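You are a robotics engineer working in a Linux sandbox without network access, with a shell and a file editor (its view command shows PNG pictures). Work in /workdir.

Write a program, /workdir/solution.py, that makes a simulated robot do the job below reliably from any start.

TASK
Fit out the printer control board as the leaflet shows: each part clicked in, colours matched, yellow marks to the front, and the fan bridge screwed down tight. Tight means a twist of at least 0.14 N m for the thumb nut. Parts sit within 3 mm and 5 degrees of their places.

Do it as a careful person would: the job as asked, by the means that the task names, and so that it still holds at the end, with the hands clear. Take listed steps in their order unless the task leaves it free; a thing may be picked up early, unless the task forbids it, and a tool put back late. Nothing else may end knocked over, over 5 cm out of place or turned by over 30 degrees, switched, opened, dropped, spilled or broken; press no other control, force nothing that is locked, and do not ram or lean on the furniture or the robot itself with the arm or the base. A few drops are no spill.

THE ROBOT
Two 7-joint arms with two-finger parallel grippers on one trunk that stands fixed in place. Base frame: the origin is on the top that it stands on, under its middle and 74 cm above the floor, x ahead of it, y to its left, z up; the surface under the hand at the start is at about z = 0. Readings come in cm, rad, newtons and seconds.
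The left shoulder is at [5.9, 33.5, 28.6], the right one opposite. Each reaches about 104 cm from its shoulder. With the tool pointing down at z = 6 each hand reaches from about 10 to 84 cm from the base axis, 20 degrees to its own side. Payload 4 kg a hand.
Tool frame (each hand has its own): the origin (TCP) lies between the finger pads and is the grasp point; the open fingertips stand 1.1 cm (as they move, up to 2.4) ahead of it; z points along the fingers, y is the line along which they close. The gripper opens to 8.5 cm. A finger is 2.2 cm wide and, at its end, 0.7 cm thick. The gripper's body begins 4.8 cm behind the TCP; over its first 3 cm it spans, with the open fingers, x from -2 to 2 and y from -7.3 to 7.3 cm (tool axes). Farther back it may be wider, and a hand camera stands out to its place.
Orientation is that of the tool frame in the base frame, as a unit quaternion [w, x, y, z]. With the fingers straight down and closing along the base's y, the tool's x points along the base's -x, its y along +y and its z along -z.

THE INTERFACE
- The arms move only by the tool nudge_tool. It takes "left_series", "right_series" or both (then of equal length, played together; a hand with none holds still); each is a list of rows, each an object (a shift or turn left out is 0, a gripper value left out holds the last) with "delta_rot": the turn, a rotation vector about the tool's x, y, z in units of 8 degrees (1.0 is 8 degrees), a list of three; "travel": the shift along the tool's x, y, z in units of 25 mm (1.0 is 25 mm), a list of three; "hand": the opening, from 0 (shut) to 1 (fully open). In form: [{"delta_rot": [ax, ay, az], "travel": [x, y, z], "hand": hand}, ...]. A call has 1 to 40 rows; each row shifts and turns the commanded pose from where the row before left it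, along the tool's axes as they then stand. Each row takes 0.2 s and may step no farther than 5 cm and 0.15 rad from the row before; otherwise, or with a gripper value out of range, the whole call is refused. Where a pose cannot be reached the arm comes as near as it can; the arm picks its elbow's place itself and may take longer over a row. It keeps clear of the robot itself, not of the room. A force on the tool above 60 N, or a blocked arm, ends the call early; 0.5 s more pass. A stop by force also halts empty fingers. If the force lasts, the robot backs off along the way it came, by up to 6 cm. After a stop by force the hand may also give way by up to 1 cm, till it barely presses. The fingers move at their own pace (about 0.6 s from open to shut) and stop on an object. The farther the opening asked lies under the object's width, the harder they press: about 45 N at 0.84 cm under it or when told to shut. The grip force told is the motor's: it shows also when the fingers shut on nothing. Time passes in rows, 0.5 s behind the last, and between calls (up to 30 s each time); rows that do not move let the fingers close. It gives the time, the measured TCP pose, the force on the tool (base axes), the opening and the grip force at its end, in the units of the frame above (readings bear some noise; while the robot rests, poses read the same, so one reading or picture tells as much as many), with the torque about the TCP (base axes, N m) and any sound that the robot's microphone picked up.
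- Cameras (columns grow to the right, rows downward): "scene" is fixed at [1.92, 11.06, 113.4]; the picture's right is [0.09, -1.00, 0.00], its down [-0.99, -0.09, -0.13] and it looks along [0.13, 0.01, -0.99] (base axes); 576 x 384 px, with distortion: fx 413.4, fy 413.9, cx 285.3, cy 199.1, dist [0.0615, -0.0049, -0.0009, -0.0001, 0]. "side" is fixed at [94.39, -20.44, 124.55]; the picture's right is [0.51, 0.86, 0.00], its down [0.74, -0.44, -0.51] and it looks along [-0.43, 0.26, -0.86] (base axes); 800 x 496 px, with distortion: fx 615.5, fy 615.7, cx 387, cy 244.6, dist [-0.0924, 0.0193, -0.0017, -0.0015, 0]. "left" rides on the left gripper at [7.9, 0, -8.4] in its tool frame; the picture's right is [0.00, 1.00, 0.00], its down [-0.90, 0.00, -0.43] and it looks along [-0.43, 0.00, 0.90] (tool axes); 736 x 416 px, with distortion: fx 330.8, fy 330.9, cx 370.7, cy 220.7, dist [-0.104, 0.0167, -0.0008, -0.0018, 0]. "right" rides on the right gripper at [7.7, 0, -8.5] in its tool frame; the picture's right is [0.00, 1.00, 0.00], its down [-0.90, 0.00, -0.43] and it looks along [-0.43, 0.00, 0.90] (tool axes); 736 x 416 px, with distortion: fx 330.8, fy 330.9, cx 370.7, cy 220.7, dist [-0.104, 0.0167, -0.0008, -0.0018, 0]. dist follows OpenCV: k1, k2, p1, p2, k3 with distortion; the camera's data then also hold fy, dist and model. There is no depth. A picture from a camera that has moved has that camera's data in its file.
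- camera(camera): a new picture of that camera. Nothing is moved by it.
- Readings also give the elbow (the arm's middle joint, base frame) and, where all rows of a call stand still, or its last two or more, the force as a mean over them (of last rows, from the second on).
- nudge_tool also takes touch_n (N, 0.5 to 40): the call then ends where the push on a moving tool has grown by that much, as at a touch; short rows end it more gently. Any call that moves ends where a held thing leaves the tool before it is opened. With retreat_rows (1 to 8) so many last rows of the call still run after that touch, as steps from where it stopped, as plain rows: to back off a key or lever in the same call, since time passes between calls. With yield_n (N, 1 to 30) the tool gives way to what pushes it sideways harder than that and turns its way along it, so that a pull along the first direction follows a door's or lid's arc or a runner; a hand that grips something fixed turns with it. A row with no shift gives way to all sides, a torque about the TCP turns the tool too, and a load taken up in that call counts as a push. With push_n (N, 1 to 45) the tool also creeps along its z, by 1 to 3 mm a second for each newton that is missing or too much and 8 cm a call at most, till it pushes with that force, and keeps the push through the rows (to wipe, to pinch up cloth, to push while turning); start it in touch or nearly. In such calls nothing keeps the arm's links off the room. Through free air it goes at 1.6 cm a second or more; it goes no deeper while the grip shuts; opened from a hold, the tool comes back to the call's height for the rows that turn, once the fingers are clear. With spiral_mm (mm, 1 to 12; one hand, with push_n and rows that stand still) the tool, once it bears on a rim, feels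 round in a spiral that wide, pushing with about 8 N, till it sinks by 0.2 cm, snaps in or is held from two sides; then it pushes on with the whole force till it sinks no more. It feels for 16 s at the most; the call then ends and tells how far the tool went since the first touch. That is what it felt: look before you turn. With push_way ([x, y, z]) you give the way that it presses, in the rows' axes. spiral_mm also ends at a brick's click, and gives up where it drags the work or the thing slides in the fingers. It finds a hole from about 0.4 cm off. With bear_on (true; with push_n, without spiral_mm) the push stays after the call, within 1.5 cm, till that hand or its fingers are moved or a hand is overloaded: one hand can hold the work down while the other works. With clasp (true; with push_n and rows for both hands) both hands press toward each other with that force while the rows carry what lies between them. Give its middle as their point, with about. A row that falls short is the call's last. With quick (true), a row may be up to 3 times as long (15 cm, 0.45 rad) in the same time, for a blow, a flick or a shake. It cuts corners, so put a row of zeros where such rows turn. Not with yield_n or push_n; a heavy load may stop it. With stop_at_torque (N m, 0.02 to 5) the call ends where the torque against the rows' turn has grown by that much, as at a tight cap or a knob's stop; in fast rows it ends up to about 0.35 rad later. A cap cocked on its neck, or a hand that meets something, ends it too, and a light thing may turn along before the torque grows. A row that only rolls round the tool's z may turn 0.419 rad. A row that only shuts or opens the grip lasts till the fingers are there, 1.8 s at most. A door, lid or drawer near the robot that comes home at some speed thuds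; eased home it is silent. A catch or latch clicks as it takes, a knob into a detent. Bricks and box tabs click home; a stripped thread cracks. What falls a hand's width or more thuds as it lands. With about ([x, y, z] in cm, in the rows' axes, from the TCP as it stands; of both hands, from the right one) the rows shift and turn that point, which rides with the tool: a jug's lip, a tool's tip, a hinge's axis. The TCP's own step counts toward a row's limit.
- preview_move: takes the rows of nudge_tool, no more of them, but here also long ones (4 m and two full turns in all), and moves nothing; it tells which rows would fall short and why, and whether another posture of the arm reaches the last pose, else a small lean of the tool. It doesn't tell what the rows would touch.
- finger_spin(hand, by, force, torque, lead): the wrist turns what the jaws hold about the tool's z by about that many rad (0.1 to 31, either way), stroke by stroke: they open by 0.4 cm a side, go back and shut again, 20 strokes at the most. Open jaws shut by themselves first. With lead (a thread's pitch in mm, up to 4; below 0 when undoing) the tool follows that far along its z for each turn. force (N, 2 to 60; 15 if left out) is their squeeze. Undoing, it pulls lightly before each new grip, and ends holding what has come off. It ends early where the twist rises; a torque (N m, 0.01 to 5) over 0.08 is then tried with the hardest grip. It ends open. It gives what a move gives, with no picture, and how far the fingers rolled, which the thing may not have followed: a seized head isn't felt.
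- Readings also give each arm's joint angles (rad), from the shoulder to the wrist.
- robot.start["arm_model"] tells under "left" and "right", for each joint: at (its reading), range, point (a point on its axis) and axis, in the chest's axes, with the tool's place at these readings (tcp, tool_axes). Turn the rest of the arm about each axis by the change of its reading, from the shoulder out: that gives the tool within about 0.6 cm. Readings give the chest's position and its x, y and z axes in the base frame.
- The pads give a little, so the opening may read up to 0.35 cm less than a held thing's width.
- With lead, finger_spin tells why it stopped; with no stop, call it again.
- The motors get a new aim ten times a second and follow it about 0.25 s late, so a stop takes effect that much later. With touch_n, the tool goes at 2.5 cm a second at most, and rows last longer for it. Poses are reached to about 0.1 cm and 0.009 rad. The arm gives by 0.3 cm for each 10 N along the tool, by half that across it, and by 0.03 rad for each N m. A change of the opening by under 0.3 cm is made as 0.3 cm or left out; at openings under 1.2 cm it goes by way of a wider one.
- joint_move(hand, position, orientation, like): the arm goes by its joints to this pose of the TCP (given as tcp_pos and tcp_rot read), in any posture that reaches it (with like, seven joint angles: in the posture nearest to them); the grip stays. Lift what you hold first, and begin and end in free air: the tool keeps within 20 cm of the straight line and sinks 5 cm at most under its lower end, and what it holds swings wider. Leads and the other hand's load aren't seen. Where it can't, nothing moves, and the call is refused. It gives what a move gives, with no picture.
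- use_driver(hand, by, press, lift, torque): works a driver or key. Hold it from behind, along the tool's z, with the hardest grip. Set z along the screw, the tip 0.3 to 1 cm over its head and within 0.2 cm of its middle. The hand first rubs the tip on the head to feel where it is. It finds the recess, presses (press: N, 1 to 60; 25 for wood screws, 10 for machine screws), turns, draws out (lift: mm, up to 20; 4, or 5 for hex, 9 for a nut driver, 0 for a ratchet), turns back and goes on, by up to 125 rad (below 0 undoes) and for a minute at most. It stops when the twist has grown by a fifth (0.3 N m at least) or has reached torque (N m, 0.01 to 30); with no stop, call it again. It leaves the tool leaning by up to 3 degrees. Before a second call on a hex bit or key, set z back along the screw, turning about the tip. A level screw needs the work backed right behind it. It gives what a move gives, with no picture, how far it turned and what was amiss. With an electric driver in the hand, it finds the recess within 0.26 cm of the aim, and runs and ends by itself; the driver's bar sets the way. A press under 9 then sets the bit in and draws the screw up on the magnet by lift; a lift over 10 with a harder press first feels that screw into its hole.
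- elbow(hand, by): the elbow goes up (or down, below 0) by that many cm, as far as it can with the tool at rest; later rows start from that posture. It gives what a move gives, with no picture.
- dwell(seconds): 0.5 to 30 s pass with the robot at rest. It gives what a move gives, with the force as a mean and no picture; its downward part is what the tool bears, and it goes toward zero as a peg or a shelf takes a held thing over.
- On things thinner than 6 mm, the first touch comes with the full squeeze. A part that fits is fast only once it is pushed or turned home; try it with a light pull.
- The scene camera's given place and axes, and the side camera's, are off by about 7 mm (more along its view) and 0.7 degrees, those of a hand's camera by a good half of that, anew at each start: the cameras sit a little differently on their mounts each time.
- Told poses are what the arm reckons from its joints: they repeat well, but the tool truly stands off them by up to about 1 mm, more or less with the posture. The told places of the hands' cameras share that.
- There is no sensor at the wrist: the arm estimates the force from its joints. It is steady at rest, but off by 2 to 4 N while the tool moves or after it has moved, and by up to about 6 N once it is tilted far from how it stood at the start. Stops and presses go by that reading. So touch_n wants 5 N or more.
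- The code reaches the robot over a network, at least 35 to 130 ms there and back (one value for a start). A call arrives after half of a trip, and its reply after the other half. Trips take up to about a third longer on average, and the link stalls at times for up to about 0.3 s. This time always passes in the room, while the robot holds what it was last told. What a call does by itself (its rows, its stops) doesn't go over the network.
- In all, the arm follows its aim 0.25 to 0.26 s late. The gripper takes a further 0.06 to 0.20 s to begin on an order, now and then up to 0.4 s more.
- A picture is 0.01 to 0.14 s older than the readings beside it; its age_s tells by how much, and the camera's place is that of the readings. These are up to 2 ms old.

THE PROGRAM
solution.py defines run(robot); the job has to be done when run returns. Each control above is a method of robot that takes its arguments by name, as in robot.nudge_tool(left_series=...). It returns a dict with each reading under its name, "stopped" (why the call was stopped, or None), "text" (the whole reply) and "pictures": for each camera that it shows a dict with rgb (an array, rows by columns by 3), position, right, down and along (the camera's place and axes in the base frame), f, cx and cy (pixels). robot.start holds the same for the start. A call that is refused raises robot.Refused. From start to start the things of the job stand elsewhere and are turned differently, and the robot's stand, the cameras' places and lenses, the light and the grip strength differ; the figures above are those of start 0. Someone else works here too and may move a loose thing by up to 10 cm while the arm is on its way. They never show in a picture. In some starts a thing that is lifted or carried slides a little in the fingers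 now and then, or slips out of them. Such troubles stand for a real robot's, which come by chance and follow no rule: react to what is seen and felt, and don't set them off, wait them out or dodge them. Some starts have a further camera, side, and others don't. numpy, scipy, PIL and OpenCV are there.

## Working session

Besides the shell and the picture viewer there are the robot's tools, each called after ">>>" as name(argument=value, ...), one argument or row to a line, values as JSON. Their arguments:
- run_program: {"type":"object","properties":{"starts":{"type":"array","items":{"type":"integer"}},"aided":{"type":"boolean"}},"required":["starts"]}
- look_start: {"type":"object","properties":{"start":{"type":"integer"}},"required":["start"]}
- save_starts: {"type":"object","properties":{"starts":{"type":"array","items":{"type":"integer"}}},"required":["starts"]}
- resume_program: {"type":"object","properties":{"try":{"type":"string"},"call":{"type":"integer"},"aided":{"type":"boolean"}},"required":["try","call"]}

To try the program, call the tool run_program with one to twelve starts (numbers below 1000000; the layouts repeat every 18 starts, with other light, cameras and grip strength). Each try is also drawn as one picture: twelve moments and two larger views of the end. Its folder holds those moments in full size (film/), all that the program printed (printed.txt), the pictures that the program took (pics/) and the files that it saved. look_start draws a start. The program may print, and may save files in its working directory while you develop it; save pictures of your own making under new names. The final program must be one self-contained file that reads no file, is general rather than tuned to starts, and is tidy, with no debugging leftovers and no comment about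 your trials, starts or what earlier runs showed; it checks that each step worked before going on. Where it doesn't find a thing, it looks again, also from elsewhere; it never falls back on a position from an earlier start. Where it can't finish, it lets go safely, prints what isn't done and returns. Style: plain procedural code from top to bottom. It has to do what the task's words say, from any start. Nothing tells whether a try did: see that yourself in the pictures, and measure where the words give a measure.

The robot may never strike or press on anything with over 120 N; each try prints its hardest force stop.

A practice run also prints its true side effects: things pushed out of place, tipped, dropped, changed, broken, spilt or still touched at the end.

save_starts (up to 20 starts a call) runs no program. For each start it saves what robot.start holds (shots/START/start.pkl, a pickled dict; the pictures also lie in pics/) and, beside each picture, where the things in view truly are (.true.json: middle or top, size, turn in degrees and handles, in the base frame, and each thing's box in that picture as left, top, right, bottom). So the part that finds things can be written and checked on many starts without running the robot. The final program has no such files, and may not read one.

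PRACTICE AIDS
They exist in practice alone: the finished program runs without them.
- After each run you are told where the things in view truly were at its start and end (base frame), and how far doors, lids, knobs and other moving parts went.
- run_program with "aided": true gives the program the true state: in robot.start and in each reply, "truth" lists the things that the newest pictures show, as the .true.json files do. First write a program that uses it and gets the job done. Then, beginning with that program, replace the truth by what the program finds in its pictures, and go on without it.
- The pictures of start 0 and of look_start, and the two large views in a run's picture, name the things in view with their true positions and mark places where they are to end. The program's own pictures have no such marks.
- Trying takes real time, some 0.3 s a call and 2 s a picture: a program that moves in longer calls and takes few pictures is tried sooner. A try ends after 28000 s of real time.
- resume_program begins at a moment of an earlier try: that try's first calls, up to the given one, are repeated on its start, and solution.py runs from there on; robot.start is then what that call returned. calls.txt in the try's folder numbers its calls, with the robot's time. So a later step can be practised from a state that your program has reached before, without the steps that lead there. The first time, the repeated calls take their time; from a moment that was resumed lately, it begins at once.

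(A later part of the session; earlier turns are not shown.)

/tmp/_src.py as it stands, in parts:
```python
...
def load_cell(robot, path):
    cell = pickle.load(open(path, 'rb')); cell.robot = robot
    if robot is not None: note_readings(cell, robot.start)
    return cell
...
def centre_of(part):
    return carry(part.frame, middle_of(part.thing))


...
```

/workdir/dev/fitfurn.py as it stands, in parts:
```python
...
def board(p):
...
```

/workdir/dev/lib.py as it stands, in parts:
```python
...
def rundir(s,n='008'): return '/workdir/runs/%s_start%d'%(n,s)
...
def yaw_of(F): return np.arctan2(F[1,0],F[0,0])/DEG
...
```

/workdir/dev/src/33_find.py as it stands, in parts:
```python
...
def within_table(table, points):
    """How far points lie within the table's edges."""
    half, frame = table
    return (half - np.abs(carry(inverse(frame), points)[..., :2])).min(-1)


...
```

```bash
cd /workdir/dev; export OMP_NUM_THREADS=1; python3 slips.py; cat lg.sh; cat src/05_dbg.py; cat t_full.py; cat t_util.py
```

```text
/014_start90 fan bridge     grip       row 7      [ 52. -20.]   0.1 z 1.1
/014_start91 blue fuse      seat       row 7 thud [ 40. -26.] LOST
/014_start91 orange termina hand-over  row 35 thud [51. 25.]  11.0 z 0.8
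/014_start91 orange termina seat       row 9      [29.  8.]   8.5 z 0.7
/014_start92 relay          seat       row 16 thud [47. -4.]   6.3 z 1.1
/014_start92 left thumb nut grip       row 5      [39. 23.] LOST
/014_start92 right thumb nu grip       row 6      [39.  5.] LOST
/014_start94 white stepper  hand-over  row 14      [30. 31.] LOST
/014_start95 purple stepper seat       row 6 thud [35. 21.]  18.7 z 0.7
/014_start96 purple stepper grip       row 6      [15. 17.]   2.0 z 0.7
018_start102 purple stepper hand-over  row 3      [ 42. -11.]   3.7 z 1.3
018_start102 fan bridge     in         row 30      [34. 19.]   0.2 z 5.7
018_start104 blue fuse      in         row 1      [ 38. -32.]  11.0 z 0.2
018_start105 red stepper dr grip       row 6      [36. 17.]   0.7 z 0.7
018_start105 red stepper dr grip       row 7      [37. 18.] LOST
018_start105 left thumb nut grip       row 8      [ 41. -55.]   0.2 z 0.7
018_start105 left thumb nut in         row 15 thud [40.  2.]   6.5 z 0.8
018_start109 purple stepper grip       row 7      [38.  9.]   3.8 z 0.7
018_start109 left thumb nut hand-over  row 9 thud [32.  1.]   1.6 z 0.7
018_start111 blue fuse      hand-over  row 14      [ 38. -29.]  25.8 z 0.5
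018_start114 purple stepper grip       row 7      [23.  3.]   1.8 z 0.7
018_start114 white stepper  gauge      row 7      [40.  8.]   0.4 z 3.1
018_start114 red fuse       hand-over  row 3      [22.  4.]   6.2 z 0.2
019_start120 orange termina board      row 4      [27. 13.]   2.3 z 3.2
019_start120 right thumb nu grip       row 5      [55. -7.]   0.2 z 0.7
019_start121 blue stepper d hand-over  row 18      [52. -9.]   3.2 z 0.8
019_start121 white stepper  hand-over  row 7 thud [48. 55.]  11.3 z 0.7
019_start121 relay          board      row 4      [24. 14.]   2.4 z 4.0
019_start121 right thumb nu grip       row 7      [  3. -16.]   1.8 z 1.1
019_start122 red fuse       in         row 4      [35. 32.]  11.1 z 0.2
019_start122 fan bridge     in         row 7      [35.  8.] LOST
019_start123 right thumb nu sunk       row 7      [ 39. -15.] LOST
019_start124 fan bridge     in         row 5      [44.  7.]   3.8 z 1.9
019_start132 processor modu in         row 30      [37. 12.]   7.3 z 2.5
019_start132 processor modu sunk       row 4      [23. 12.]   7.7 z 0.6
019_start132 processor modu hand-over  row 9 thud [43. -8.]  11.6 z 0.9
019_start132 blue fuse      grip       row 7      [ 29. -28.]   1.5 z 0.2
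026_start144 relay          board      row 5      [34.  9.]   1.7 z 2.6
026_start145 purple stepper hand-over  row 33 thud [55. -9.] LOST
026_start145 red stepper dr hand-over  row 9 thud [47. 62.] LOST
026_start145 relay          in         row 18 thud [34.  7.]   3.2 z 1.1
026_start147 red fuse       board      row -      [36.  1.]   5.5 z 1.2
026_start147 left thumb nut grip       row 7      [ 38. -26.]   1.6 z 1.1
#!/bin/bash
# lg.sh run_dir [from-pattern] [n]
sed -n "/${2:-saved studied}/,\$p" /workdir/runs/$1/log.txt | grep -v "push clock\|saved\|seat room\|reply {.stops so far" | sed "s/; the commanded pose[^'\"]*//; s/stopped in row [0-9]* ([a-z]* hand): //; s/the \(left\|right\) tool went since the first touch/went/; s/  */ /g; s/|[ 0-9]*\]/]/" | cut -c1-${W:-170} | head -${3:-80}
import pickle, time, os
T0 = time.time(); LOG = []; CLOCK = [0.0]
def log(*a):
    s = ' '.join(np.array2string(x, precision=2, suppress_small=True, max_line_width=200) if isinstance(x, np.ndarray) else ('%.2f' % x if isinstance(x, (float, np.floating)) else str(x)) for x in a)
    with open('log.txt', 'a') as f: f.write('[%4.0f|%4.0f] %s\n' % (CLOCK[0], time.time() - T0, s))
def log_reply(cell, reply):
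    if 'clock' in reply: CLOCK[0] = reply['clock']
    extra = {k: v for k, v in reply.items() if not any(k.endswith(e) for e in ('_tcp_pos', '_tcp_rot', '_contact_force', '_wrist_torque', '_finger_gap', '_gripper_force', 'joint angles', '_elbow')) and k not in ('text', 'clock', 'chest position', 'chest axes', 'truth', 'pictures', 'arm_model') and 'joints allow' not in k and 'mean force' not in k and not k.startswith('stopped in') and v}
    if extra: log('   reply', extra)
    if reply.get('truth'): cell.truth = reply['truth']
def dump(name, obj):
    with open('dump.pkl', 'ab') as f: pickle.dump((name, CLOCK[0], obj), f)
def packview(v):
    d = dict(vars(v)); d['mount'] = v.mount.copy()
    d['hiders'] = [(dict(vars(t), cache={}), f) for t, f in v.hiders]; d.pop('cache', None)
    return d
def save_cell(cell, name):
    def plain(o, memo={}):
        return o
    robot = cell.robot; cell.robot = None
    seeds = [(h.__dict__.pop('seeds', None), h.__dict__.pop('seed_tools', None)) for h in cell.hands]
    with open(name + '.pkl', 'wb') as f: pickle.dump(cell, f)
    cell.robot = robot
    for h, (a, b) in zip(cell.hands, seeds):
        if a is not None: h.seeds, h.seed_tools = a, b
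    log('saved', name, 'calls', CALLS[0])
def load_cell(robot, path):
    cell = pickle.load(open(path, 'rb')); cell.robot = robot
    if robot is not None: note_readings(cell, robot.start)
    return cell
CALLS = [0]
def run(robot):
    cell=make_cell(robot); study_table(cell); save_cell(cell,'studied')
    for part in cell.parts:
        try: ok=fit_part(cell,part)
        except Exception:
            import traceback; log('CRASH',traceback.format_exc()); ok=False
        if not ok:
            log('GAVE UP',part.name)
            for h in cell.hands:
                if h.held is not None: set_down(cell,h)
            if on_studs(part) and 'nut' not in part.name: break
        save_cell(cell,'after_%d'%cell.parts.index(part))
    stand_clear(cell)
    log('END',[p.name for p in cell.parts if not p.fitted]); print('undone',[p.name for p in cell.parts if not p.fitted])
def patch(cell):
    for p,q in zip(cell.parts,make_parts()):
        for k,v in vars(q).items():
            if k in ('thing','turns') or not hasattr(p,k): setattr(p,k,v)
    if not hasattr(cell,'clicks'): cell.clicks=0
def nut_truth(cell,hand):
    take_view(cell,hand)
    return [(t['centre'],t['yaw'],t['tilt']) for t in cell.truth if 'nut' in t['name'] and t['centre'][2]>4]
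```

```bash
cd /workdir/dev; W=220 ./lg.sh 026_start146 "==== blue stepper" 60 | cut -c1-220
```

```text
[ 276] ==== blue stepper driver
[ 282] no route right True [ 4. -1.97]
[ 284] looked right 2 [21.3 25.83 0.71] tilt 103.09 colours 2.56 edges 0.92
[ 284] pick plan right value 5.84 hold 0.55 bite 1.39 direct 0.00 pass 2.66 w 2.04 3.14 lean 13.00 jaw [-0. -1. -0.] way [-1. 0. 0.] 8
[ 299] before grip [-0.01 -0.05 -0. ] 2.14 0.86
[ 304] grip right 2.04 for 2.04
[ 306] in hand [-0.07 -0. -0. ] [-0.01 0.14 0.02] colours 1.94 edges 0.47 [3.35 2.56]
[ 306] hand-over plan bite [0.79 0.79 0.79] w [1.2 0.92 0.92] [6.13 5.57 5.57] 25 [32. 35.36 5.71] tip z [0. 0.25 0.89] jaw [ 0. -1. 0.]
[ 326] offered [ 0.12 -0.02 0.06] [-0.16 0.28 0.39] colours 2.21 edges 0.71 [3.97 3.26 2.09 1.79 2.67]
[ 337] grip left 1.20 for 1.20
[ 340] in hand [-0.05 -0. -0. ] [ 0.01 0.18 -0.01] colours 1.36 edges 0.97 [3.51 2.8 ]
[ 349] board seen [ 0.06 -0.02 0.03] [-0. -0. 0.04] 0.70
[ 354] push 8 {} sank 0.33 [-1.6 0.1 7. ]
[ 354] gauge -0.01 at [1. 1.2 0.6]
[ 360] push 7 {} sank 0.31 [-0.7 0.8 7.8]
[ 363] reply {'stopped': 'it sank and bears again, or is held from two sides', 'went': [-0.15, -0.1, -0.61]}
[ 364] push 13 {'spiral_mm': 2.5} sank 0.60 [ 0.5 -0.5 2.4]
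[ 366] push 13 {} sank 0.00 [-1.4 0.9 11.6]
[ 368] push 19 {} sank 0.01 [-2.9 1.9 18.4]
[ 368] sunk to [ 0.14 -0.08 -0.02] of 0.60 clicks 0
[ 375] reply {'stopped': "the force on the tool changed by as much as was asked's line, as far along as the tool got"}
[ 377] push 20 {} sank 0.02 [-4.4 2.5 19.8]
[ 378] push 30 {} sank 0.00 [-6.3 3.8 29.1]
[ 380] push 40 {} sank 0.01 [-8.8 5.6 40.3]
[ 380] pressed [ 0.09 -0.01 -0.01] [-8.8 5.6 40.3] 0
[ 388] looked left 2 [39.07 11.56 3.1 ] tilt 1.05 colours 2.18 edges 0.65
[ 388] pick plan left value 9.68 hold 1.03 bite 1.09 direct 5.00 pass 0.00 w 1.20 2.30 lean 1.05 jaw [ 0. -1. 0.] way [ 0. 0. -1.] 8
[ 403] before grip [ 0. 0.16 -0. ] 1.74 0.70
[ 408] grip left 1.20 for 1.20
[ 411] in hand [ 0.02 -0. -0. ] [ 0.03 0.06 -0.04] colours 1.19 edges 0.89 [3.22 2.25]
[ 413] board seen [ 0.08 -0.03 0.03] [-0. -0. 0.1] 0.69
[ 418] push 8 {} sank 0.31 [-1.9 1. 9.3]
[ 418] gauge -0.11 at [1. 1.2 0.6]
[ 424] push 7 {} sank 0.34 [-1.9 0. 7.8]
[ 427] reply {'stopped': 'it sank and bears again, or is held from two sides', 'went': [-0.18, -0.08, -0.62]}
[ 428] push 13 {'spiral_mm': 2.5} sank 0.60 [-0.7 -0.8 0.9]
[ 430] push 13 {} sank 0.00 [-3.1 1. 12.5]
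[ 432] push 19 {} sank 0.00 [-4.3 1.7 17.2]
[ 432] sunk to [ 0.13 -0.14 -0.02] of 0.60 clicks 0
[ 441] push 20 {} sank 0.01 [-3.4 3.6 18.7]
[ 443] push 30 {} sank 0.01 [-5.9 5.4 30.1]
[ 444] push 40 {} sank 0.01 [-7.9 6.9 39.5]
[ 444] pressed [-0.01 0.03 -0.01] [-7.9 6.9 39.5] 0
[ 453] looked left 2 [38.94 11.54 3.06] tilt 0.75 colours 2.02 edges 0.41
[ 453] pick plan left value 9.99 hold 1.14 bite 1.03 direct 4.99 pass 0.00 w 0.92 2.02 lean 0.75 jaw [1. 0. 0.] way [-0. -0. -1.] 8
[ 469] before grip [ 0.03 -0.06 0. ] 1.38 0.22
[ 474] grip left 0.92 for 0.92
[ 476] in hand [0.18 0. 0. ] [-0.01 -0.03 0.01] colours 1.25 edges 0.31 [2.42 1.3 ]
[ 479] board seen [ 0.12 -0.03 0.01] [ 0. -0. 0.06] 0.55
[ 484] push 8 {} sank 0.13 [-1.2 0.4 9.2]
[ 484] gauge -0.27 at [1. 1.2 0.6]
[ 490] push 7 {} sank 0.64 [0.2 0.8 2.2]
[ 491] push 13 {} sank 0.26 [-2.3 2.9 14. ]
[ 493] push 19 {} sank 0.00 [-3.2 3.5 18.5]
[ 493] sunk to [0.21 0.03 0.01] of 0.60 clicks 0
[ 500] reply {'stopped': "the force on the tool changed by as much as was asked's line, as far along as the tool got"}
[ 502] push 20 {} sank 0.01 [-4.9 2.8 19.4]
[ 504] push 30 {} sank 0.01 [-7.3 4.3 30.7]
[ 505] push 40 {} sank 0.01 [-9.2 5.6 39.7]
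[ 505] pressed [-0.01 -0.05 -0.01] [-9.2 5.6 39.7] 0
```

```bash
cd /workdir/dev; export OMP_NUM_THREADS=1; cat mkfits.py show.py; ls /tmp/fits | tail -20; W=220 ./lg.sh 026_start146 "==== blue stepper" 100 | tail -42 | cut -c1-220; cat ins.sh
```

```text
from lib import *
# collects all dumped fits with their views and truth into a compact set of files
def true_of(v,name,near):
    key=name.replace('left ','').replace('right ','')
    c=[t for t in (v.get('truth') or []) if key in t['name'] and 'rest' not in t['name']]
    return min(c,key=lambda t:np.linalg.norm(np.array(t['centre'])-near)) if c else None
n=sys.argv[1]; os.makedirs('/tmp/fits',exist_ok=True)
for d in sorted(glob.glob('/workdir/runs/%s_start*'%n)):
    s=int(d.split('start')[-1]); parts={p.name:p for p in make_parts()}
    cell=load_cell(None,d+'/studied.pkl'); M={h.name:h.mount for h in cell.hands}
    V=[];out=[]
    with open(d+'/dump.pkl','rb') as f:
        while True:
            try: nm,c,x=pickle.load(f)
            except EOFError: break
            if nm=='view': V=(V+[x])[-3:]
            if nm=='fit':
                views=V[-x['n']:]; mid=carry(x['frame'],middle_of(parts[x['name']].thing))
                for v in views: v['mount']=M[v['hand']]
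                out.append(dict(x,t=c,s=s,run=n,views=views,true=true_of(views[-1],x['name'],mid),mid=mid))
    pickle.dump(out,open('/tmp/fits/%s_%d.pkl'%(n,s),'wb'))
    pickle.dump([{k:v for k,v in o.items() if k!='views'}|{'tool':o['views'][-1]['tool'],'hand':o['views'][-1]['hand']} for o in out],open('/tmp/fits/%s_%d.small'%(n,s),'wb'))
from lib import *
ims=[];C={}
for a in sys.argv[1:]:
    n,s,ts=a.split(':'); F=get_fits(n,int(s))
    for t in ts.split(','):
        f=near_t(F,float(t))
        for v in f.views:
            im=overlay(v,f.thing,f.frame,out=300,step=.08 if 'bridge' not in f.name else .3); cv2.putText(im,'%s %d %s'%(s,f.t,f.what),(3,14),0,.5,(0,255,255),1); ims.append(im)
        if f.true: print(s,int(f.t),f.what,f.name,'err in tool',(f.views[-1].tool[:3,:3].T@(f.mid-f.true['centre'])).round(2),'tilt est %.0f true %d'%(tilt_of(f.frame),f.true['tilt']))
mont(ims,4,'/tmp/a.png',1)
018_103.pkl
018_103.small
018_104.pkl
018_104.small
018_105.pkl
018_105.small
018_106.pkl
018_106.small
018_107.pkl
018_107.small
018_109.pkl
018_109.small
018_110.pkl
018_110.small
018_111.pkl
018_111.small
018_112.pkl
018_112.small
018_114.pkl
018_114.small
[ 505] push 40 {} sank 0.01 [-9.2 5.6 39.7]
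[ 505] pressed [-0.01 -0.05 -0.01] [-9.2 5.6 39.7] 0
[ 512] looked left 2 [39.29 11.63 3.13] tilt 0.69 colours 2.08 edges 0.63
[ 512] pick plan left value 10.04 hold 1.03 bite 1.09 direct 5.00 pass 0.00 w 1.20 2.30 lean 0.69 jaw [0. 1. 0.] way [-0. -0. -1.] 8
[ 526] before grip [-0.02 -0.08 -0. ] 2.26 0.68
[ 531] grip left 1.20 for 1.20
[ 533] in hand [0.2 0. 0. ] [-0.01 0.05 0. ] colours 1.10 edges 0.77 [2.95 2.26]
[ 536] board seen [0.06 0.07 0.03] [-0. 0. -0.02] 0.73
[ 541] push 8 {} sank 0.24 [-0.7 0. 7.3]
[ 541] gauge -0.11 at [1. 1.2 0.6]
[ 546] push 7 {} sank 0.47 [-0.5 -0.6 4.9]
[ 548] push 13 {} sank 0.31 [-2.3 -0.6 12.8]
[ 550] push 19 {} sank 0.02 [-3.3 0. 17.8]
[ 550] sunk to [-0.02 -0.04 0.08] of 0.60 clicks 0
[ 557] reply {'stopped': "the force on the tool changed by as much as was asked's line, as far along as the tool got"}
[ 559] reply {'heard': 'snap'}
[ 559] push 20 {} sank 0.16 [-3.7 2.5 20. ]
[ 559] pressed [-0.02 -0.03 -0.02] [-3.7 2.5 20. ] 1
[ 560] ==== white stepper driver
[ 567] looked left 2 [26.14 31.24 0.71] tilt 103.09 colours 3.38 edges 0.90
[ 567] pick plan left value 6.11 hold 0.55 bite 1.39 direct 0.00 pass 2.66 w 2.04 3.14 lean 13.00 jaw [-0. -1. -0.] way [-1. 0. 0.] 8
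[ 584] before grip [ 0.05 -0.02 0. ] 3.15 0.98
[ 592] grip left 2.04 for 2.04
[ 594] in hand [-0.08 0.01 0. ] [ 0.1 0.24 -0.12] colours 3.06 edges 0.85 [5.03 4.46]
[ 594] hand-over plan bite [0.85 0.85 0.85] w [1.2 0.92 0.92] [6.19 5.63 5.63] 25 [31.09 32.39 6.75] tip z [0. 0.25 0.83] jaw [ 0. -1. 0.]
[ 610] offered [0.02 0.02 0.01] [ 0.67 1.49 -0.48] colours 2.71 edges 0.74 [4.51 3.89 2.45 2.53 2.57]
[ 620] grip right 1.20 for 1.20
[ 624] in hand [ 0.04 -0. 0. ] [-0.02 -0.14 0.03] colours 1.33 edges 0.85 [3.3 2.63]
[ 634] board seen [-0.08 -0.03 0.02] [-0. -0. 0.03] 0.72
[ 639] push 8 {} sank 0.26 [-2.3 -2. 7.2]
[ 639] gauge -0.08 at [8.2 1.1 0.6]
[ 646] push 7 {} sank 0.76 [-1.5 -2.1 7.7]
[ 647] push 13 {} sank 0.00 [-2.5 -1.7 11. ]
[ 649] reply {'heard': 'snap'}
[ 649] push 19 {} sank 0.08 [-4.9 -4.7 17.8]
[ 649] sunk to [-0.06 -0. 0.02] of 0.60 clicks 1
[ 658] push 20 {} sank 0.01 [-5.2 -5.7 19.5]
[ 658] pressed [ 0. -0.03 -0.02] [-5.2 -5.7 19.5] 1
[ 660] ==== relay
[ 670] looked left 2 [20.68 5.97 0.79] tilt 90.00 colours 3.16 edges 0.93
[ 670] pick plan left value 6.75 hold 0.74 bite 1.45 direct 0.00 pass 2.66 w 1.99 3.09 lean 0.00 jaw [ 0. -1. -0.] way [-1. 0. -0.] 8
[ 680] before grip [0.02 0.01 0. ] 2.20 0.90
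#!/bin/bash
for d in /workdir/runs/$1_start*; do echo -n "--- ${d##*start}"; grep -h "====\|push \|sunk to\|pressed\|gauge" $d/log.txt | grep -v "push clock" | sed 's/^\[[ 0-9|]*\] *//; s/  */ /g' | awk '/====/{printf "\n%s %s:",$2,substr($3,1,4); next} /gauge/{printf " G%s",$2; next} /push 8 {}/{next} /push/{printf " p%s%s=%s",$2,($3=="{}"?"":"S"),($3=="{}"?$5:$6); next} /sunk/{sub(/sunk to /,""); sub(/of.*clicks/,"c"); printf " %s;",$0; next} /pressed/{printf " P%s;",$NF}' | cut -c1-${W:-260}; echo; done
```

```bash
cd /workdir/dev; W=220 ./lg.sh 026_start151 "==== blue stepper" 70 | cut -c1-220
```

```text
[ 271] ==== blue stepper driver
[ 276] looked left 2 [40.69 35.51 0.71] tilt 103.09 colours 2.34 edges 0.83
[ 276] pick plan left value 6.51 hold 0.54 bite 1.45 direct 0.00 pass 2.55 w 2.04 3.14 lean 0.00 jaw [-0. -1. -0.] way [-0.97 0. 0.23] 6
[ 284] before grip [-0.01 0.06 0. ] 1.88 0.72
[ 289] grip left 2.04 for 2.04
[ 291] in hand [-0.13 -0.02 -0. ] [-0.05 0.21 0.08] colours 1.70 edges 0.49 [3.13 2.69]
[ 291] hand-over plan bite [0.85 0.85 0.85] w [1.2 0.92 0.92] [6.16 5.62 5.62] 25 [31.07 23.44 6.54] tip z [0. 0.25 0.83] jaw [ 0. -1. 0.]
[ 304] offered [ 0.21 -0.07 0.11] [0.21 0.37 1.91] colours 2.27 edges 0.83 [4.21 3.48 2. 1.94 2.15]
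[ 312] grip right 1.23 for 1.20
[ 316] in hand [0.05 0. 0. ] [-0.03 0.18 0.05] colours 1.67 edges 0.88 [3.69 2.7 ]
[ 323] board seen [-0.01 -0.01 0.02] [-0. -0. 0.06] 0.72
[ 328] push 8 {} sank 0.27 [ 0.5 -1.6 7.4]
[ 328] gauge -0.12 at [1. 1.2 0.6]
[ 334] push 7 {} sank 0.29 [-0.8 -1.4 8. ]
[ 350] reply {'went': [0.0, 0.21, -0.39]}
[ 350] push 13 {'spiral_mm': 2.5} sank 0.39 [-3. 2.3 6.6]
[ 352] push 13 {} sank 0.00 [-4.7 1.4 12.6]
[ 353] push 19 {} sank 0.01 [-6.2 0. 18.7]
[ 353] sunk to [-0.22 0.01 0.2 ] of 0.60 clicks 0
[ 362] push 20 {} sank 0.04 [-4.7 -3.6 19.9]
[ 364] push 30 {} sank 0.05 [-7.9 -5.3 29.6]
[ 365] push 40 {} sank 0.02 [-9.8 -7.2 35.5]
[ 365] pressed [-0.08 0.03 -0.19] [-9.8 -7.2 35.5] 0
[ 371] looked right 2 [39.03 3.71 2.75] tilt 0.00 colours 2.07 edges 0.56
[ 371] pick plan right value 9.50 hold 1.03 bite 1.09 direct 5.00 pass 0.00 w 1.20 2.30 lean 0.00 jaw [ 0. -1. 0.] way [ 0. 0. -1.] 8
[ 386] before grip [ 0.03 0.01 -0. ] 2.42 0.67
[ 393] grip right 1.20 for 1.20
[ 395] in hand [0.12 0. 0. ] [ 0.02 0.12 -0.02] colours 1.57 edges 0.76 [3.41 2.8 ]
[ 397] board seen [-0.01 -0.01 0.01] [-0. -0. 0.05] 0.72
[ 402] push 8 {} sank 0.57 [-0.1 0.6 7. ]
[ 402] gauge 0.21 at [1. 1.2 0.6]
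[ 410] push 7 {} sank 0.71 [-1. 0. 2.6]
[ 412] push 13 {} sank 0.03 [-3.1 -2.3 12.6]
[ 413] push 19 {} sank 0.01 [-4.4 -3.4 18.9]
[ 413] sunk to [0.03 0.02 0.1 ] of 0.60 clicks 0
[ 422] reply {'heard': 'snap'}
[ 422] push 20 {} sank 0.09 [-2.7 -3.8 20. ]
[ 422] pressed [ 0.08 -0.01 -0.01] [-2.7 -3.8 20. ] 1
[ 424] ==== white stepper driver
[ 433] looked left 2 [17.3 19.25 0.71] tilt 103.09 colours 2.67 edges 0.72
[ 433] pick plan right value 5.78 hold 0.55 bite 1.39 direct 0.00 pass 2.66 w 2.04 3.14 lean 13.00 jaw [-0. -1. -0.] way [-1. 0. 0.] 8
[ 448] before grip [-0.12 -0.27 0. ] 2.69 0.99
[ 454] grip right 2.04 for 2.04
[ 457] in hand [-0.19 0. -0. ] [-0. 0.03 0. ] colours 2.37 edges 0.54 [3.88 2.72]
[ 457] hand-over plan bite [0.91 0.91 0.91] w [1.2 1.2 0.92] [6.3 5.7 5.68] 25 [33.51 25.87 6.27] tip z [0. 0.25 0.77] jaw [ 0. -1. 0.]
[ 472] offered [0.14 0.01 0.1 ] [ 0.13 1.48 -0.02] colours 2.94 edges 0.93 [5.03 4.28 2.51 2.9 3. ]
[ 481] grip left 1.20 for 1.20
[ 484] in hand [ 0.1 0. -0. ] [ 0. 0.32 -0. ] colours 1.75 edges 0.82 [3.68 2.94]
[ 489] board seen [-0.2 0.17 0.01] [-0. -0. 0.03] 0.74
[ 493] push 8 {} sank 0.20 [-0.5 3.9 8.3]
[ 493] gauge -0.17 at [8.2 1.1 0.6]
[ 499] push 7 {} sank 0.77 [-2.2 0.6 6.6]
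[ 500] push 13 {} sank 0.03 [-3.6 2.1 12.6]
[ 502] reply {'heard': 'snap'}
[ 502] push 19 {} sank 0.08 [-3.8 4.1 18.9]
[ 502] sunk to [ 0.07 -0.05 -0.02] of 0.60 clicks 1
[ 511] push 20 {} sank 0.01 [-3.3 5.2 19.7]
[ 511] pressed [ 0.05 -0. 0. ] [-3.3 5.2 19.7] 1
[ 512] ==== relay
[ 520] looked left 2 [28.25 37.92 0.79] tilt 90.00 colours 2.56 edges 0.93
[ 520] pick plan left value 4.76 hold 1.09 bite 1.09 direct 0.00 pass 0.00 w 1.99 3.09 lean 42.00 jaw [0. 1. 0.] way [-0.74 0. -0.67] 8
[ 529] before grip [-0.1 0.15 0. ] 1.80 0.93
[ 534] grip left 2.01 for 1.99
[ 536] in hand [-0.07 0.02 -0.01] [0.06 0.04 0.08] colours 1.50 edges 0.79 [3.39 2.63]
[ 536] hand-over plan bite [] w [] [] 0
[ 548] set down [ 25.85 -10.99 1.03]
[ 563] looked right 2 [ 25.74 -11.1 1.13] tilt 0.00 colours 2.08 edges 0.88
[ 563] pick plan right value 9.43 hold 1.14 bite 0.85 direct 5.00 pass 0.00 w 1.99 3.09 lean 0.00 jaw [ 0. -1. -0.] way [-0. 0. -1.] 8
[ 573] before grip [-0.08 0.01 -0. ] 1.91 0.97
[ 580] grip right 2.01 for 1.99
```

```bash
cd /workdir/dev; export OMP_NUM_THREADS=1 PYTHONPATH=.:$PYTHONPATH; rm -f /tmp/fits/01[48]_*.pkl; time python3 mkfits.py 026; python3 show.py 026:146:340,388,411,453,476,512,533 026:151:316,371,395; cp /tmp/a.png /workdir/viz/d1.png; df -h /tmp /workdir | cat
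```

```text
Filesystem      Size  Used Avail Use% Mounted on
/dev/vda        252G   23G   59G  28% /
/dev/vda        252G   23G   59G  28% /
real	0m22.125s
user	0m4.307s
sys	0m6.474s
```

```bash
cd /workdir/dev; export OMP_NUM_THREADS=1 PYTHONPATH=.:$PYTHONPATH; ls -la /workdir/viz/d1.png /tmp/a.png; ls /tmp/fits; cat mont.py
```

```text
-rw-r--r-- 1 agent agent 1490951 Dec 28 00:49 /tmp/a.png
-rw-r--r-- 1 agent agent 1490951 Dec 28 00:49 /workdir/viz/d1.png
014_90.small
014_91.small
014_92.small
014_93.small
014_94.small
014_95.small
014_96.small
014_97.small
014_98.small
017_100.pkl
017_100.small
017_99.pkl
017_99.small
018_101.small
018_102.small
018_103.small
018_104.small
018_105.small
018_106.small
018_107.small
018_109.small
018_110.small
018_111.small
018_112.small
018_114.small
026_140.pkl
026_140.small
026_141.pkl
026_141.small
026_142.pkl
026_142.small
026_143.pkl
026_143.small
026_144.pkl
026_144.small
026_145.pkl
026_145.small
026_146.pkl
026_146.small
026_147.pkl
026_147.small
026_148.pkl
026_148.small
026_149.pkl
026_149.small
026_150.pkl
026_150.small
026_151.pkl
026_151.small
import cv2, numpy as np, sys
def mont(files, cols, out, scale=1.0, labels=None):
    ims=[cv2.imread(f) if isinstance(f,str) else f for f in files]
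    ims=[cv2.resize(i,None,fx=scale,fy=scale,interpolation=cv2.INTER_AREA if scale<1 else cv2.INTER_CUBIC) for i in ims]
    h=max(i.shape[0] for i in ims); w=max(i.shape[1] for i in ims)
    rows=(len(ims)+cols-1)//cols
    M=np.zeros((rows*h,cols*w,3),np.uint8)
    for k,i in enumerate(ims):
        M[k//cols*h:k//cols*h+i.shape[0],k%cols*w:k%cols*w+i.shape[1]]=i
        if labels: cv2.putText(M,str(labels[k]),(k%cols*w+3,k//cols*h+14),0,0.5,(255,0,255),1)
    cv2.imwrite(out,M)
```

View /workdir/viz/d1.png

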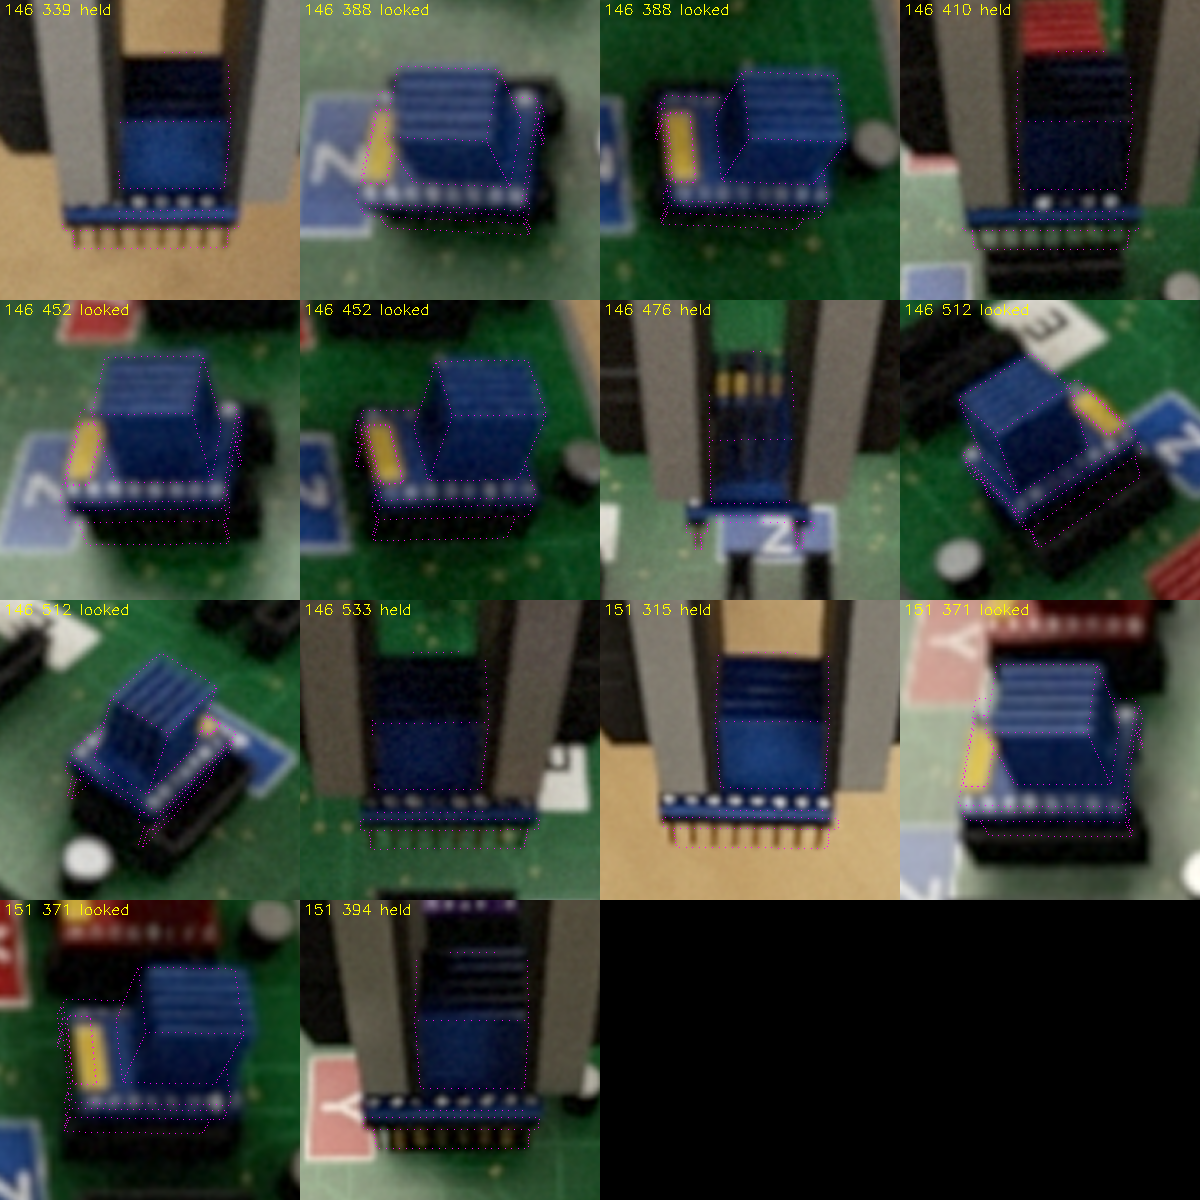

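```bash
cd /workdir/dev; W=330 ./ins.sh 026 | grep -i "S=\|^---" | grep -v "spac\|thum\|brid" | cut -c1-330
```

```text
--- 140
processor modu: G-0.03 p7=0.38 p13S=0.32 p13=0.11 p19=0.23 [ 0.01 -0.04 -0.09] c 1; p20=0.05 P1;
--- 141
red fuse: G-0.09 p7=0.37 p13S=0.48 p13=0.07 p19=0.34 [-0.09 0.21 -0.33] c 1; p20=0.06 P1;
--- 142
relay : G-0.05 p7=0.35 p13S=0.29 p13=0.00 p19=0.30 [-0.1 0.12 -0.01] c 1; p20=0.02 P1;
--- 143
relay : G-0.05 p7=0.38 p13S=0.30 p13=0.21 [-0.17 0.05 0.04] c 1; p20=0.11 P1;
processor modu: Ggauge p7=0.38 p13S=0.43 [ 0. -0.07 0.12] c 1; p20=0.16 P1;
--- 144
relay : G-0.05 p7=0.36 p13S=0.36 p13=0.20 [0.05 0.04 0.02] c 1; p20=0.06 P1;
red fuse: G-0.08 p7=0.35 p13S=0.41 p13=0.09 p19=0.24 [-0.19 0.14 -0.15] c 1; p20=0.12 P1;
blue fuse: G-0.01 p7=0.35 p13S=0.34 p13=0.03 p19=0.37 [-0.04 0.03 -0.18] c 1; p20=0.01 P1;
--- 145
relay : G0.01 p7=0.38 p13S=0.35 p13=0.03 p19=0.18 [0.15 0.03 0.01] c 1; p20=0.01 P1;
processor modu: G-0.02 p7=0.37 p13S=0.37 p13=0.02 p19=0.21 [ 0.09 -0.04 -0.06] c 1; p20=0.04 P1;
red fuse: G0.07 p7=0.37 p13S=0.40 p13=0.03 p19=0.31 [-0.06 -0.27 -0.19] c 1; p20=0.11 P1;
blue fuse: G-0.04 p7=0.33 p13S=0.40 p13=0.01 p19=0.36 [ 0.09 -0.17 -0.18] c 1; p20=0.06 P1;
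--- 146
blue step: G-0.01 p7=0.31 p13S=0.60 p13=0.00 p19=0.01 [ 0.14 -0.08 -0.02] c 0; p20=0.02 p30=0.00 p40=0.01 P0; G-0.11 p7=0.34 p13S=0.60 p13=0.00 p19=0.00 [ 0.13 -0.14 -0.02] c 0; p20=0.01 p30=0.01 p40=0.01 P0; G-0.27 p7=0.64 p13=0.26 p19=0.00 [0.21 0.03 0.01] c 0; p20=0.01 p30=0.01 p40=0.01 P0; G-0.11 p7=0.47 p13=0.31 p19=0.02 [-
processor modu: G-0.03 p7=0.46 p13=0.09 p19=0.11 [ 0.04 -0.01 0.26] c 0; Ggauge p7=0.31 p13S=0.57 p13=0.00 p19=0.01 [ 0.2 -0.17 0.09] c 0; p20=0.25 P1;
blue fuse: G-0.05 p7=0.36 p13S=0.06 p13=0.21 p19=0.39 [-0.11 -0.14 -0.09] c 1; p20=0.09 P1;
--- 147
processor modu: Ggauge p7=0.43 p13S=0.41 [0.09 0.04 0.12] c 1; p20=0.22 P1;
--- 148
--- 149
relay : G-0.03 p7=0.38 p13S=0.24 p13=0.01 p19=0.02 p26=0.29 [-0.09 0.02 -0.01] c 1; p20=0.01 P1;
processor modu: G0.01 p7=0.38 p13S=0.27 p13=0.01 p19=0.33 [-0.01 -0.09 -0.06] c 1; p20=0.03 P1;
red fuse: G0.06 p7=0.36 p13S=0.06 p13=0.21 p19=0.34 [-0.26 0.04 -0.02] c 1; p20=0.09 P1;
blue fuse: G-0.00 p7=0.35 p13S=0.29 p13=0.00 p19=0.37 [ 0. 0.09 -0.1 ] c 1; p20=0.05 P1;
--- 150
blue fuse: G-0.02 p7=0.36 p13S=0.19 p13=0.38 [-0.14 -0.05 -0.01] c 1; p20=0.09 P1;
--- 151
blue step: G-0.12 p7=0.29 p13S=0.39 p13=0.00 p19=0.01 [-0.22 0.01 0.2 ] c 0; p20=0.04 p30=0.05 p40=0.02 P0; G0.21 p7=0.71 p13=0.03 p19=0.01 [0.03 0.02 0.1 ] c 0; p20=0.09 P1;
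relay : G0.02 p7=0.36 p13S=0.22 p13=0.05 p19=0.30 [-0.1 0.08 -0.01] c 1; p20=0.01 P1;
processor modu: Ggauge p7=0.32 p13S=0.26 p13=0.01 p19=0.14 [-0.09 0.01 0.17] c 0; p20=0.38 P1;
```

```bash
cd /workdir/dev; export OMP_NUM_THREADS=1 PYTHONPATH=.:$PYTHONPATH; grep -n "def within_table" -B22 -A22 src/33_find.py; cat > /tmp/tb.py <<'E'
from lib import *
for s in range(140,152):
    c=load_cell(None,rundir(s,'026')+'/studied.pkl'); h,F=c.table
    print(s,s%18,'half',h.round(),'centre',F[:2,3].round(),'yaw',round(yaw_of(F)),'board',c.board[:2,3].round(), 'edge dist', np.array([within_table(c.table,centre_of(p)) for p in c.parts if p.frame is not None]).round().astype(int))
E
python3 /tmp/tb.py; head -30 /workdir/runs/026_start145/calls.txt | cut -c1-200
```

```text
24-        pixel, depth = project(view, GRID)
25-        seen = in_picture(view, pixel, depth, 1).ravel()
26-        away = (GRID - eye).reshape(-1, 3)
27-        reach, paint = np.zeros(len(away)), np.full(len(away), VAGUE)
28-        reach[seen], paint[seen], _ = paint_along(TABLE, pose(), eye, unit(away[seen]), view.hiders + known)
29-        weight = ((reach > np.linalg.norm(away, axis=1) - 2) * unit(away)[:, 2] ** 2).astype(np.float32)
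30-        gain = np.maximum(gain_over(view, pixel, paint), -1)
31-        light = np.log(sample(view.image, pixel).sum(2) + 20)
32-        wooden = cv2.erode(((gain[:, VAGUE] < 0.5) & (paint == WOOD)).reshape(light.shape) * 1.0, np.ones((5, 5)))
33-        gain[:, PALE] = (wooden * np.clip(20 * (light - cv2.GaussianBlur(light, (0, 0), 1.6)), -2, 2)).ravel()
34-        total, count = total + weight[:, None] * gain, count + weight[:, None]
35-    return (total / count).reshape(GRID.shape[:2] + (-1,))
36-
37-
38-def table_outline(evidence_map):
39-    """Half the length and width of the table's top, and its pose."""
40-    wood = cv2.erode((evidence_map[..., VAGUE] < -0.3).astype(np.uint8), np.ones((3, 3)))
41-    outline = max(cv2.findContours(wood, cv2.RETR_EXTERNAL, cv2.CHAIN_APPROX_SIMPLE)[0], key=cv2.contourArea)
42-    middle, size, angle = cv2.minAreaRect((GRID[0, 0, :2] + GRID_STEP * outline).astype(np.float32))
43-    return np.array(size) / 2, pose(turn(angle * DEG * Z), (*middle, 0))
44-
45-
46:def within_table(table, points):
47-    """How far points lie within the table's edges."""
48-    half, frame = table
49-    return (half - np.abs(carry(inverse(frame), points)[..., :2])).min(-1)
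50-
51-
52-def beyond_table(table):
53-    """A flat border that stands for whatever is seen past the table's edges."""
54-    (x, y), frame = table
55-    return shape([box("vague", side * (x + 49), 0, -1, 0.01, 100, 2 * y + 200) for side in (-1, 1)] +
56-                 [box("vague", 0, side * (y + 49), -1, 0.012, 2 * x, 100) for side in (-1, 1)]), frame
57-
58-
59-def tops_of(level, apart, count):
60-    """The cells of the highest local maxima of a map."""
61-    window = np.ones((2 * int(apart / GRID_STEP) + 1,) * 2)
62-    rows, columns = np.nonzero((level == cv2.dilate(level, window)) & (level > 0.1))
63-    return sorted(zip(rows, columns), key=lambda cell: -level[cell])[:count]
64-
65-
66-def stamp(level, thing, paint, angles, count):
67-    """The level poses in which the thing's paint, seen from above, best matches a map."""
68-    size = int(np.linalg.norm(np.abs(bounds(thing)).max(0)[:2]) / GRID_STEP) + 4
140 14 half [63. 39.] centre [37. 16.] yaw 45 board [35. 13.] edge dist [33 33 21 22 28 39 38 14 18 30 16 11 31 30 18]
141 15 half [76. 37.] centre [32. 10.] yaw 90 board [35. -6.] edge dist [20 24 26 33 20 29 24 30 15 35 22 29 10 10 30]
142 16 half [39. 63.] centre [30. 23.] yaw 1 board [30. 19.] edge dist [34 39 28 26 25 24 31 20 32 28 28 34 20 23 35]
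143 17 half [63. 38.] centre [28. 22.] yaw 90 board [25. 19.] edge dist [24 15 33 21 25 33 20 25 21 20 26 28 27 25 21]
144 0 half [66. 37.] centre [32. 20.] yaw 90 board [35. 14.] edge dist [33 27 28 27 24 27 28 28 26 25 17 14 18 17 27]
145 1 half [63. 38.] centre [28. 22.] yaw 90 board [25. 19.] edge dist [27 29 19 35 21 28 18 32 21 12 19 20 29 26 27]
146 2 half [37. 65.] centre [33. 20.] yaw 0 board [35. 14.] edge dist [29 23 25 30 25 24 27 27 16 25 21 18 26 21 20]
147 3 half [76. 37.] centre [32. 10.] yaw 90 board [35. -6.] edge dist [17 19 36 34 16 33 26 27 26 25 30 -1 21 29 26]
148 4 half [63. 39.] centre [30. 22.] yaw 90 board [30. 19.] edge dist [23 28 34 25 29 31 28 26 38 27 17 31 29 24 19]
149 5 half [70. 37.] centre [32. 15.] yaw 90 board [35.  4.] edge dist [27 31 22 23 20 25 22 26 29 27 14 19 20 25 17]
150 6 half [66. 37.] centre [32. 20.] yaw 90 board [35. 14.] edge dist [19 19 32 31 32 31 22 18 16 27 24 17 21 36 24]
151 7 half [37. 70.] centre [33. 15.] yaw 0 board [35.  4.] edge dist [34 28 29 21 32 22 30 25 27 30 20 25 23 18 24]
1 1.4 s preview_move
2 3.0 s nudge_tool
3 3.3 s preview_move
4 9.1 s nudge_tool
5 9.2 s camera
6 9.6 s preview_move
7 11.8 s nudge_tool
8 11.9 s camera
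9 12.2 s preview_move
10 17.6 s nudge_tool
11 17.8 s camera
12 18.1 s preview_move
13 20.4 s nudge_tool
14 20.6 s camera
15 20.9 s preview_move
16 22.7 s nudge_tool
17 22.8 s camera
18 23.1 s preview_move
19 24.9 s nudge_tool
20 25.0 s camera
21 25.4 s preview_move
22 27.6 s nudge_tool
23 27.7 s camera
24 28.0 s preview_move
25 33.8 s nudge_tool
26 33.9 s camera
27 34.2 s preview_move
28 36.7 s nudge_tool
29 36.8 s camera
30 37.1 s preview_move
```

```bash
cd /workdir/dev; W=200 ./lg.sh 026_start145 "==== purple" 14; W=200 ./lg.sh 026_start145 "==== red step" 14; cat chain.py
```

```text
[ 88] ==== purple stepper driver
[ 125] no route right True [ 4. -1.09]
[ 127] looked right 2 [17.32 33.89 0.71] tilt 103.09 colours 2.58 edges 0.82
[ 127] pick plan right value 4.69 hold 0.39 bite 0.65 direct -0.00 pass 2.50 w 2.04 3.14 lean 27.00 jaw [-0. -1. -0.] way [-0.77 0. 0.64] 5
[ 137] before grip [ 0. -0.01 -0. ] 2.03 0.89
[ 142] grip right 2.04 for 2.04
[ 144] in hand [-0.13 0. -0. ] [ 0.02 0.07 -0.02] colours 0.97 edges 0.67 [2.68 1.81]
[ 144] hand-over plan bite [0.79 0.67 0.67] w [1.2 0.92 0.92] [5.84 5.39 5.39] 25 [ 48.81 -11.97 11.97] tip z [0. 0.25 0.89] jaw [ 0. -1. 0.]
[ 154] reply {'stopped': 'the held thing left the tool', 'heard': 'thud'}
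[ 154] SLIPPED Slipped()
[ 154] search purple stepper driver [54.58 -9.24 0. ]
[ 261] search purple stepper driver [54.58 -9.24 0. ]
[ 366] search purple stepper driver [54.58 -9.24 0. ]
[ 411] candidate purple stepper driver 1.60 [ 65.72 -19.28 1.25] 
[ 735] ==== red stepper driver
[ 743] looked left 2 [18.87 50.66 0.71] tilt 103.09 colours 3.13 edges 0.69
[ 743] pick plan left value 5.80 hold 0.41 bite 0.96 direct -0.00 pass 2.51 w 2.04 3.14 lean 13.00 jaw [-0. -1. -0.] way [-0.9 0. 0.44] 4
[ 756] before grip [ 0.16 -0.12 0. ] -3.08 0.01
[ 761] looked left 2 [17.67 47.06 2.09] tilt 94.21 colours -1.48 edges 0.02
[ 761] search red stepper driver [18.87 50.66 0.71]
[ 767] candidate red stepper driver 3.61 [25.84 56.8 0.71] 
[ 773] looked left 2 [26.36 56.87 0.71] tilt 103.09 colours 2.36 edges 0.82
[ 773] pick plan left value 6.60 hold 0.54 bite 1.45 direct 0.00 pass 2.55 w 2.04 3.14 lean 0.00 jaw [-0. -1. -0.] way [-0.97 0. 0.23] 7
[ 781] before grip [-0.05 -0.03 0. ] 2.06 0.89
[ 786] grip left 2.04 for 2.04
[ 788] in hand [-0.14 0.01 -0. ] [ 0.02 0.1 -0.05] colours 1.91 edges 0.70 [3.66 2.93]
[ 788] hand-over plan bite [0.79 0.79 0.79] w [1.2 0.92 0.92] [6.08 5.53 5.53] 25 [ 50.89 -15.52 6.49] tip z [0. 0.25 0.89] jaw [ 0. -1. 0.]
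[ 793] reply {'stopped': 'the held thing left the tool', 'heard': 'thud'}
from lib import *
import lib; lib.log=lambda *a: None; lib.rows_fall_short=lambda *a: False
exec(open('t_util.py').read())
def prep(k):
    cell=pickle.load(open('/tmp/cell_%d.pkl'%k,'rb')); patch(cell); cell.setbacks=0; cell.random=np.random.default_rng(0)
    for h in cell.hands:
        h.held=None; t=pose(DOWN,(35,h.side*30,30))
        i,j=postures(h,t[None]); h.joints=j[0]; h.tool=t; h.gap=2
    return cell
def chain(cell,part,gauge=True):
    """returns a code string"""
    out=''
    for attempt in range(3):
        ch=plan_pick(cell,part,None)
        if not ch: return out+'N'
        hand,posture,tool,width,opening=ch[0]
        j0=[h.joints for h in cell.hands]
        hand.held,part.in_hand,hand.gap=part,inverse(tool),width-0.1
        lean=np.arccos(min(1,-(part.frame@tool)[2,2]))/DEG
        out+=hand.name[0]+('%d'%lean if lean>30 else '')
        if not len(ways_to_seat(cell,hand).grip):
            hv=plan_hand_over(cell,hand)
            if not hv:
                out+='D'
                ways=[w for w in resting_ways(part.thing) if tool[:3,2]@w>np.cos(58*DEG)]
                hand.held=None
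                if not ways: return out+'?'
                way=min(ways,key=lambda w:-abs(w[2]) if is_reversible(part.thing) else w[2])
                part.frame=squared_up(part.thing,pose(turn_onto(way,-Z),open_spots(cell,0.,1)[0]+(corners_of(part.thing)@way).max()*Z)); continue
            frame,tool,width,_,_=hv[0]; hand.held=None; hand=other_of(cell,hand)
            hand.held,part.in_hand,hand.gap=part,inverse(tool),width-0.1
            out+='h%.1f'%(bounds(part.thing)[1][2]-abs(carry(tool,finger_tip(width)*Z)[2]) if not is_reversible(part.thing) else 0)+('^' if frame[2,3]>9 else '')
        w=ways_to_seat(cell,hand)
        if not len(w.grip): hand.held=None; return out+'X'
        if gauge and not on_studs(part):
            s=bare_spot(cell,hand,w.seat[0]); out+='g-' if s is None else 'g%d'%np.linalg.norm((s-w.seat[0])[:2,3])
        hand.held=None; return out
    return out+'L'
if __name__=='__main__':
    for k in map(int,sys.argv[1:]):
        cell=prep(k); o=[]; t0=time.time()
        for part in cell.parts:
            o.append(chain(cell,part)); part.frame=cell.board@part.place; part.fitted=True
        print(k,' '.join(o),'%.0fs'%(time.time()-t0),flush=True)
```

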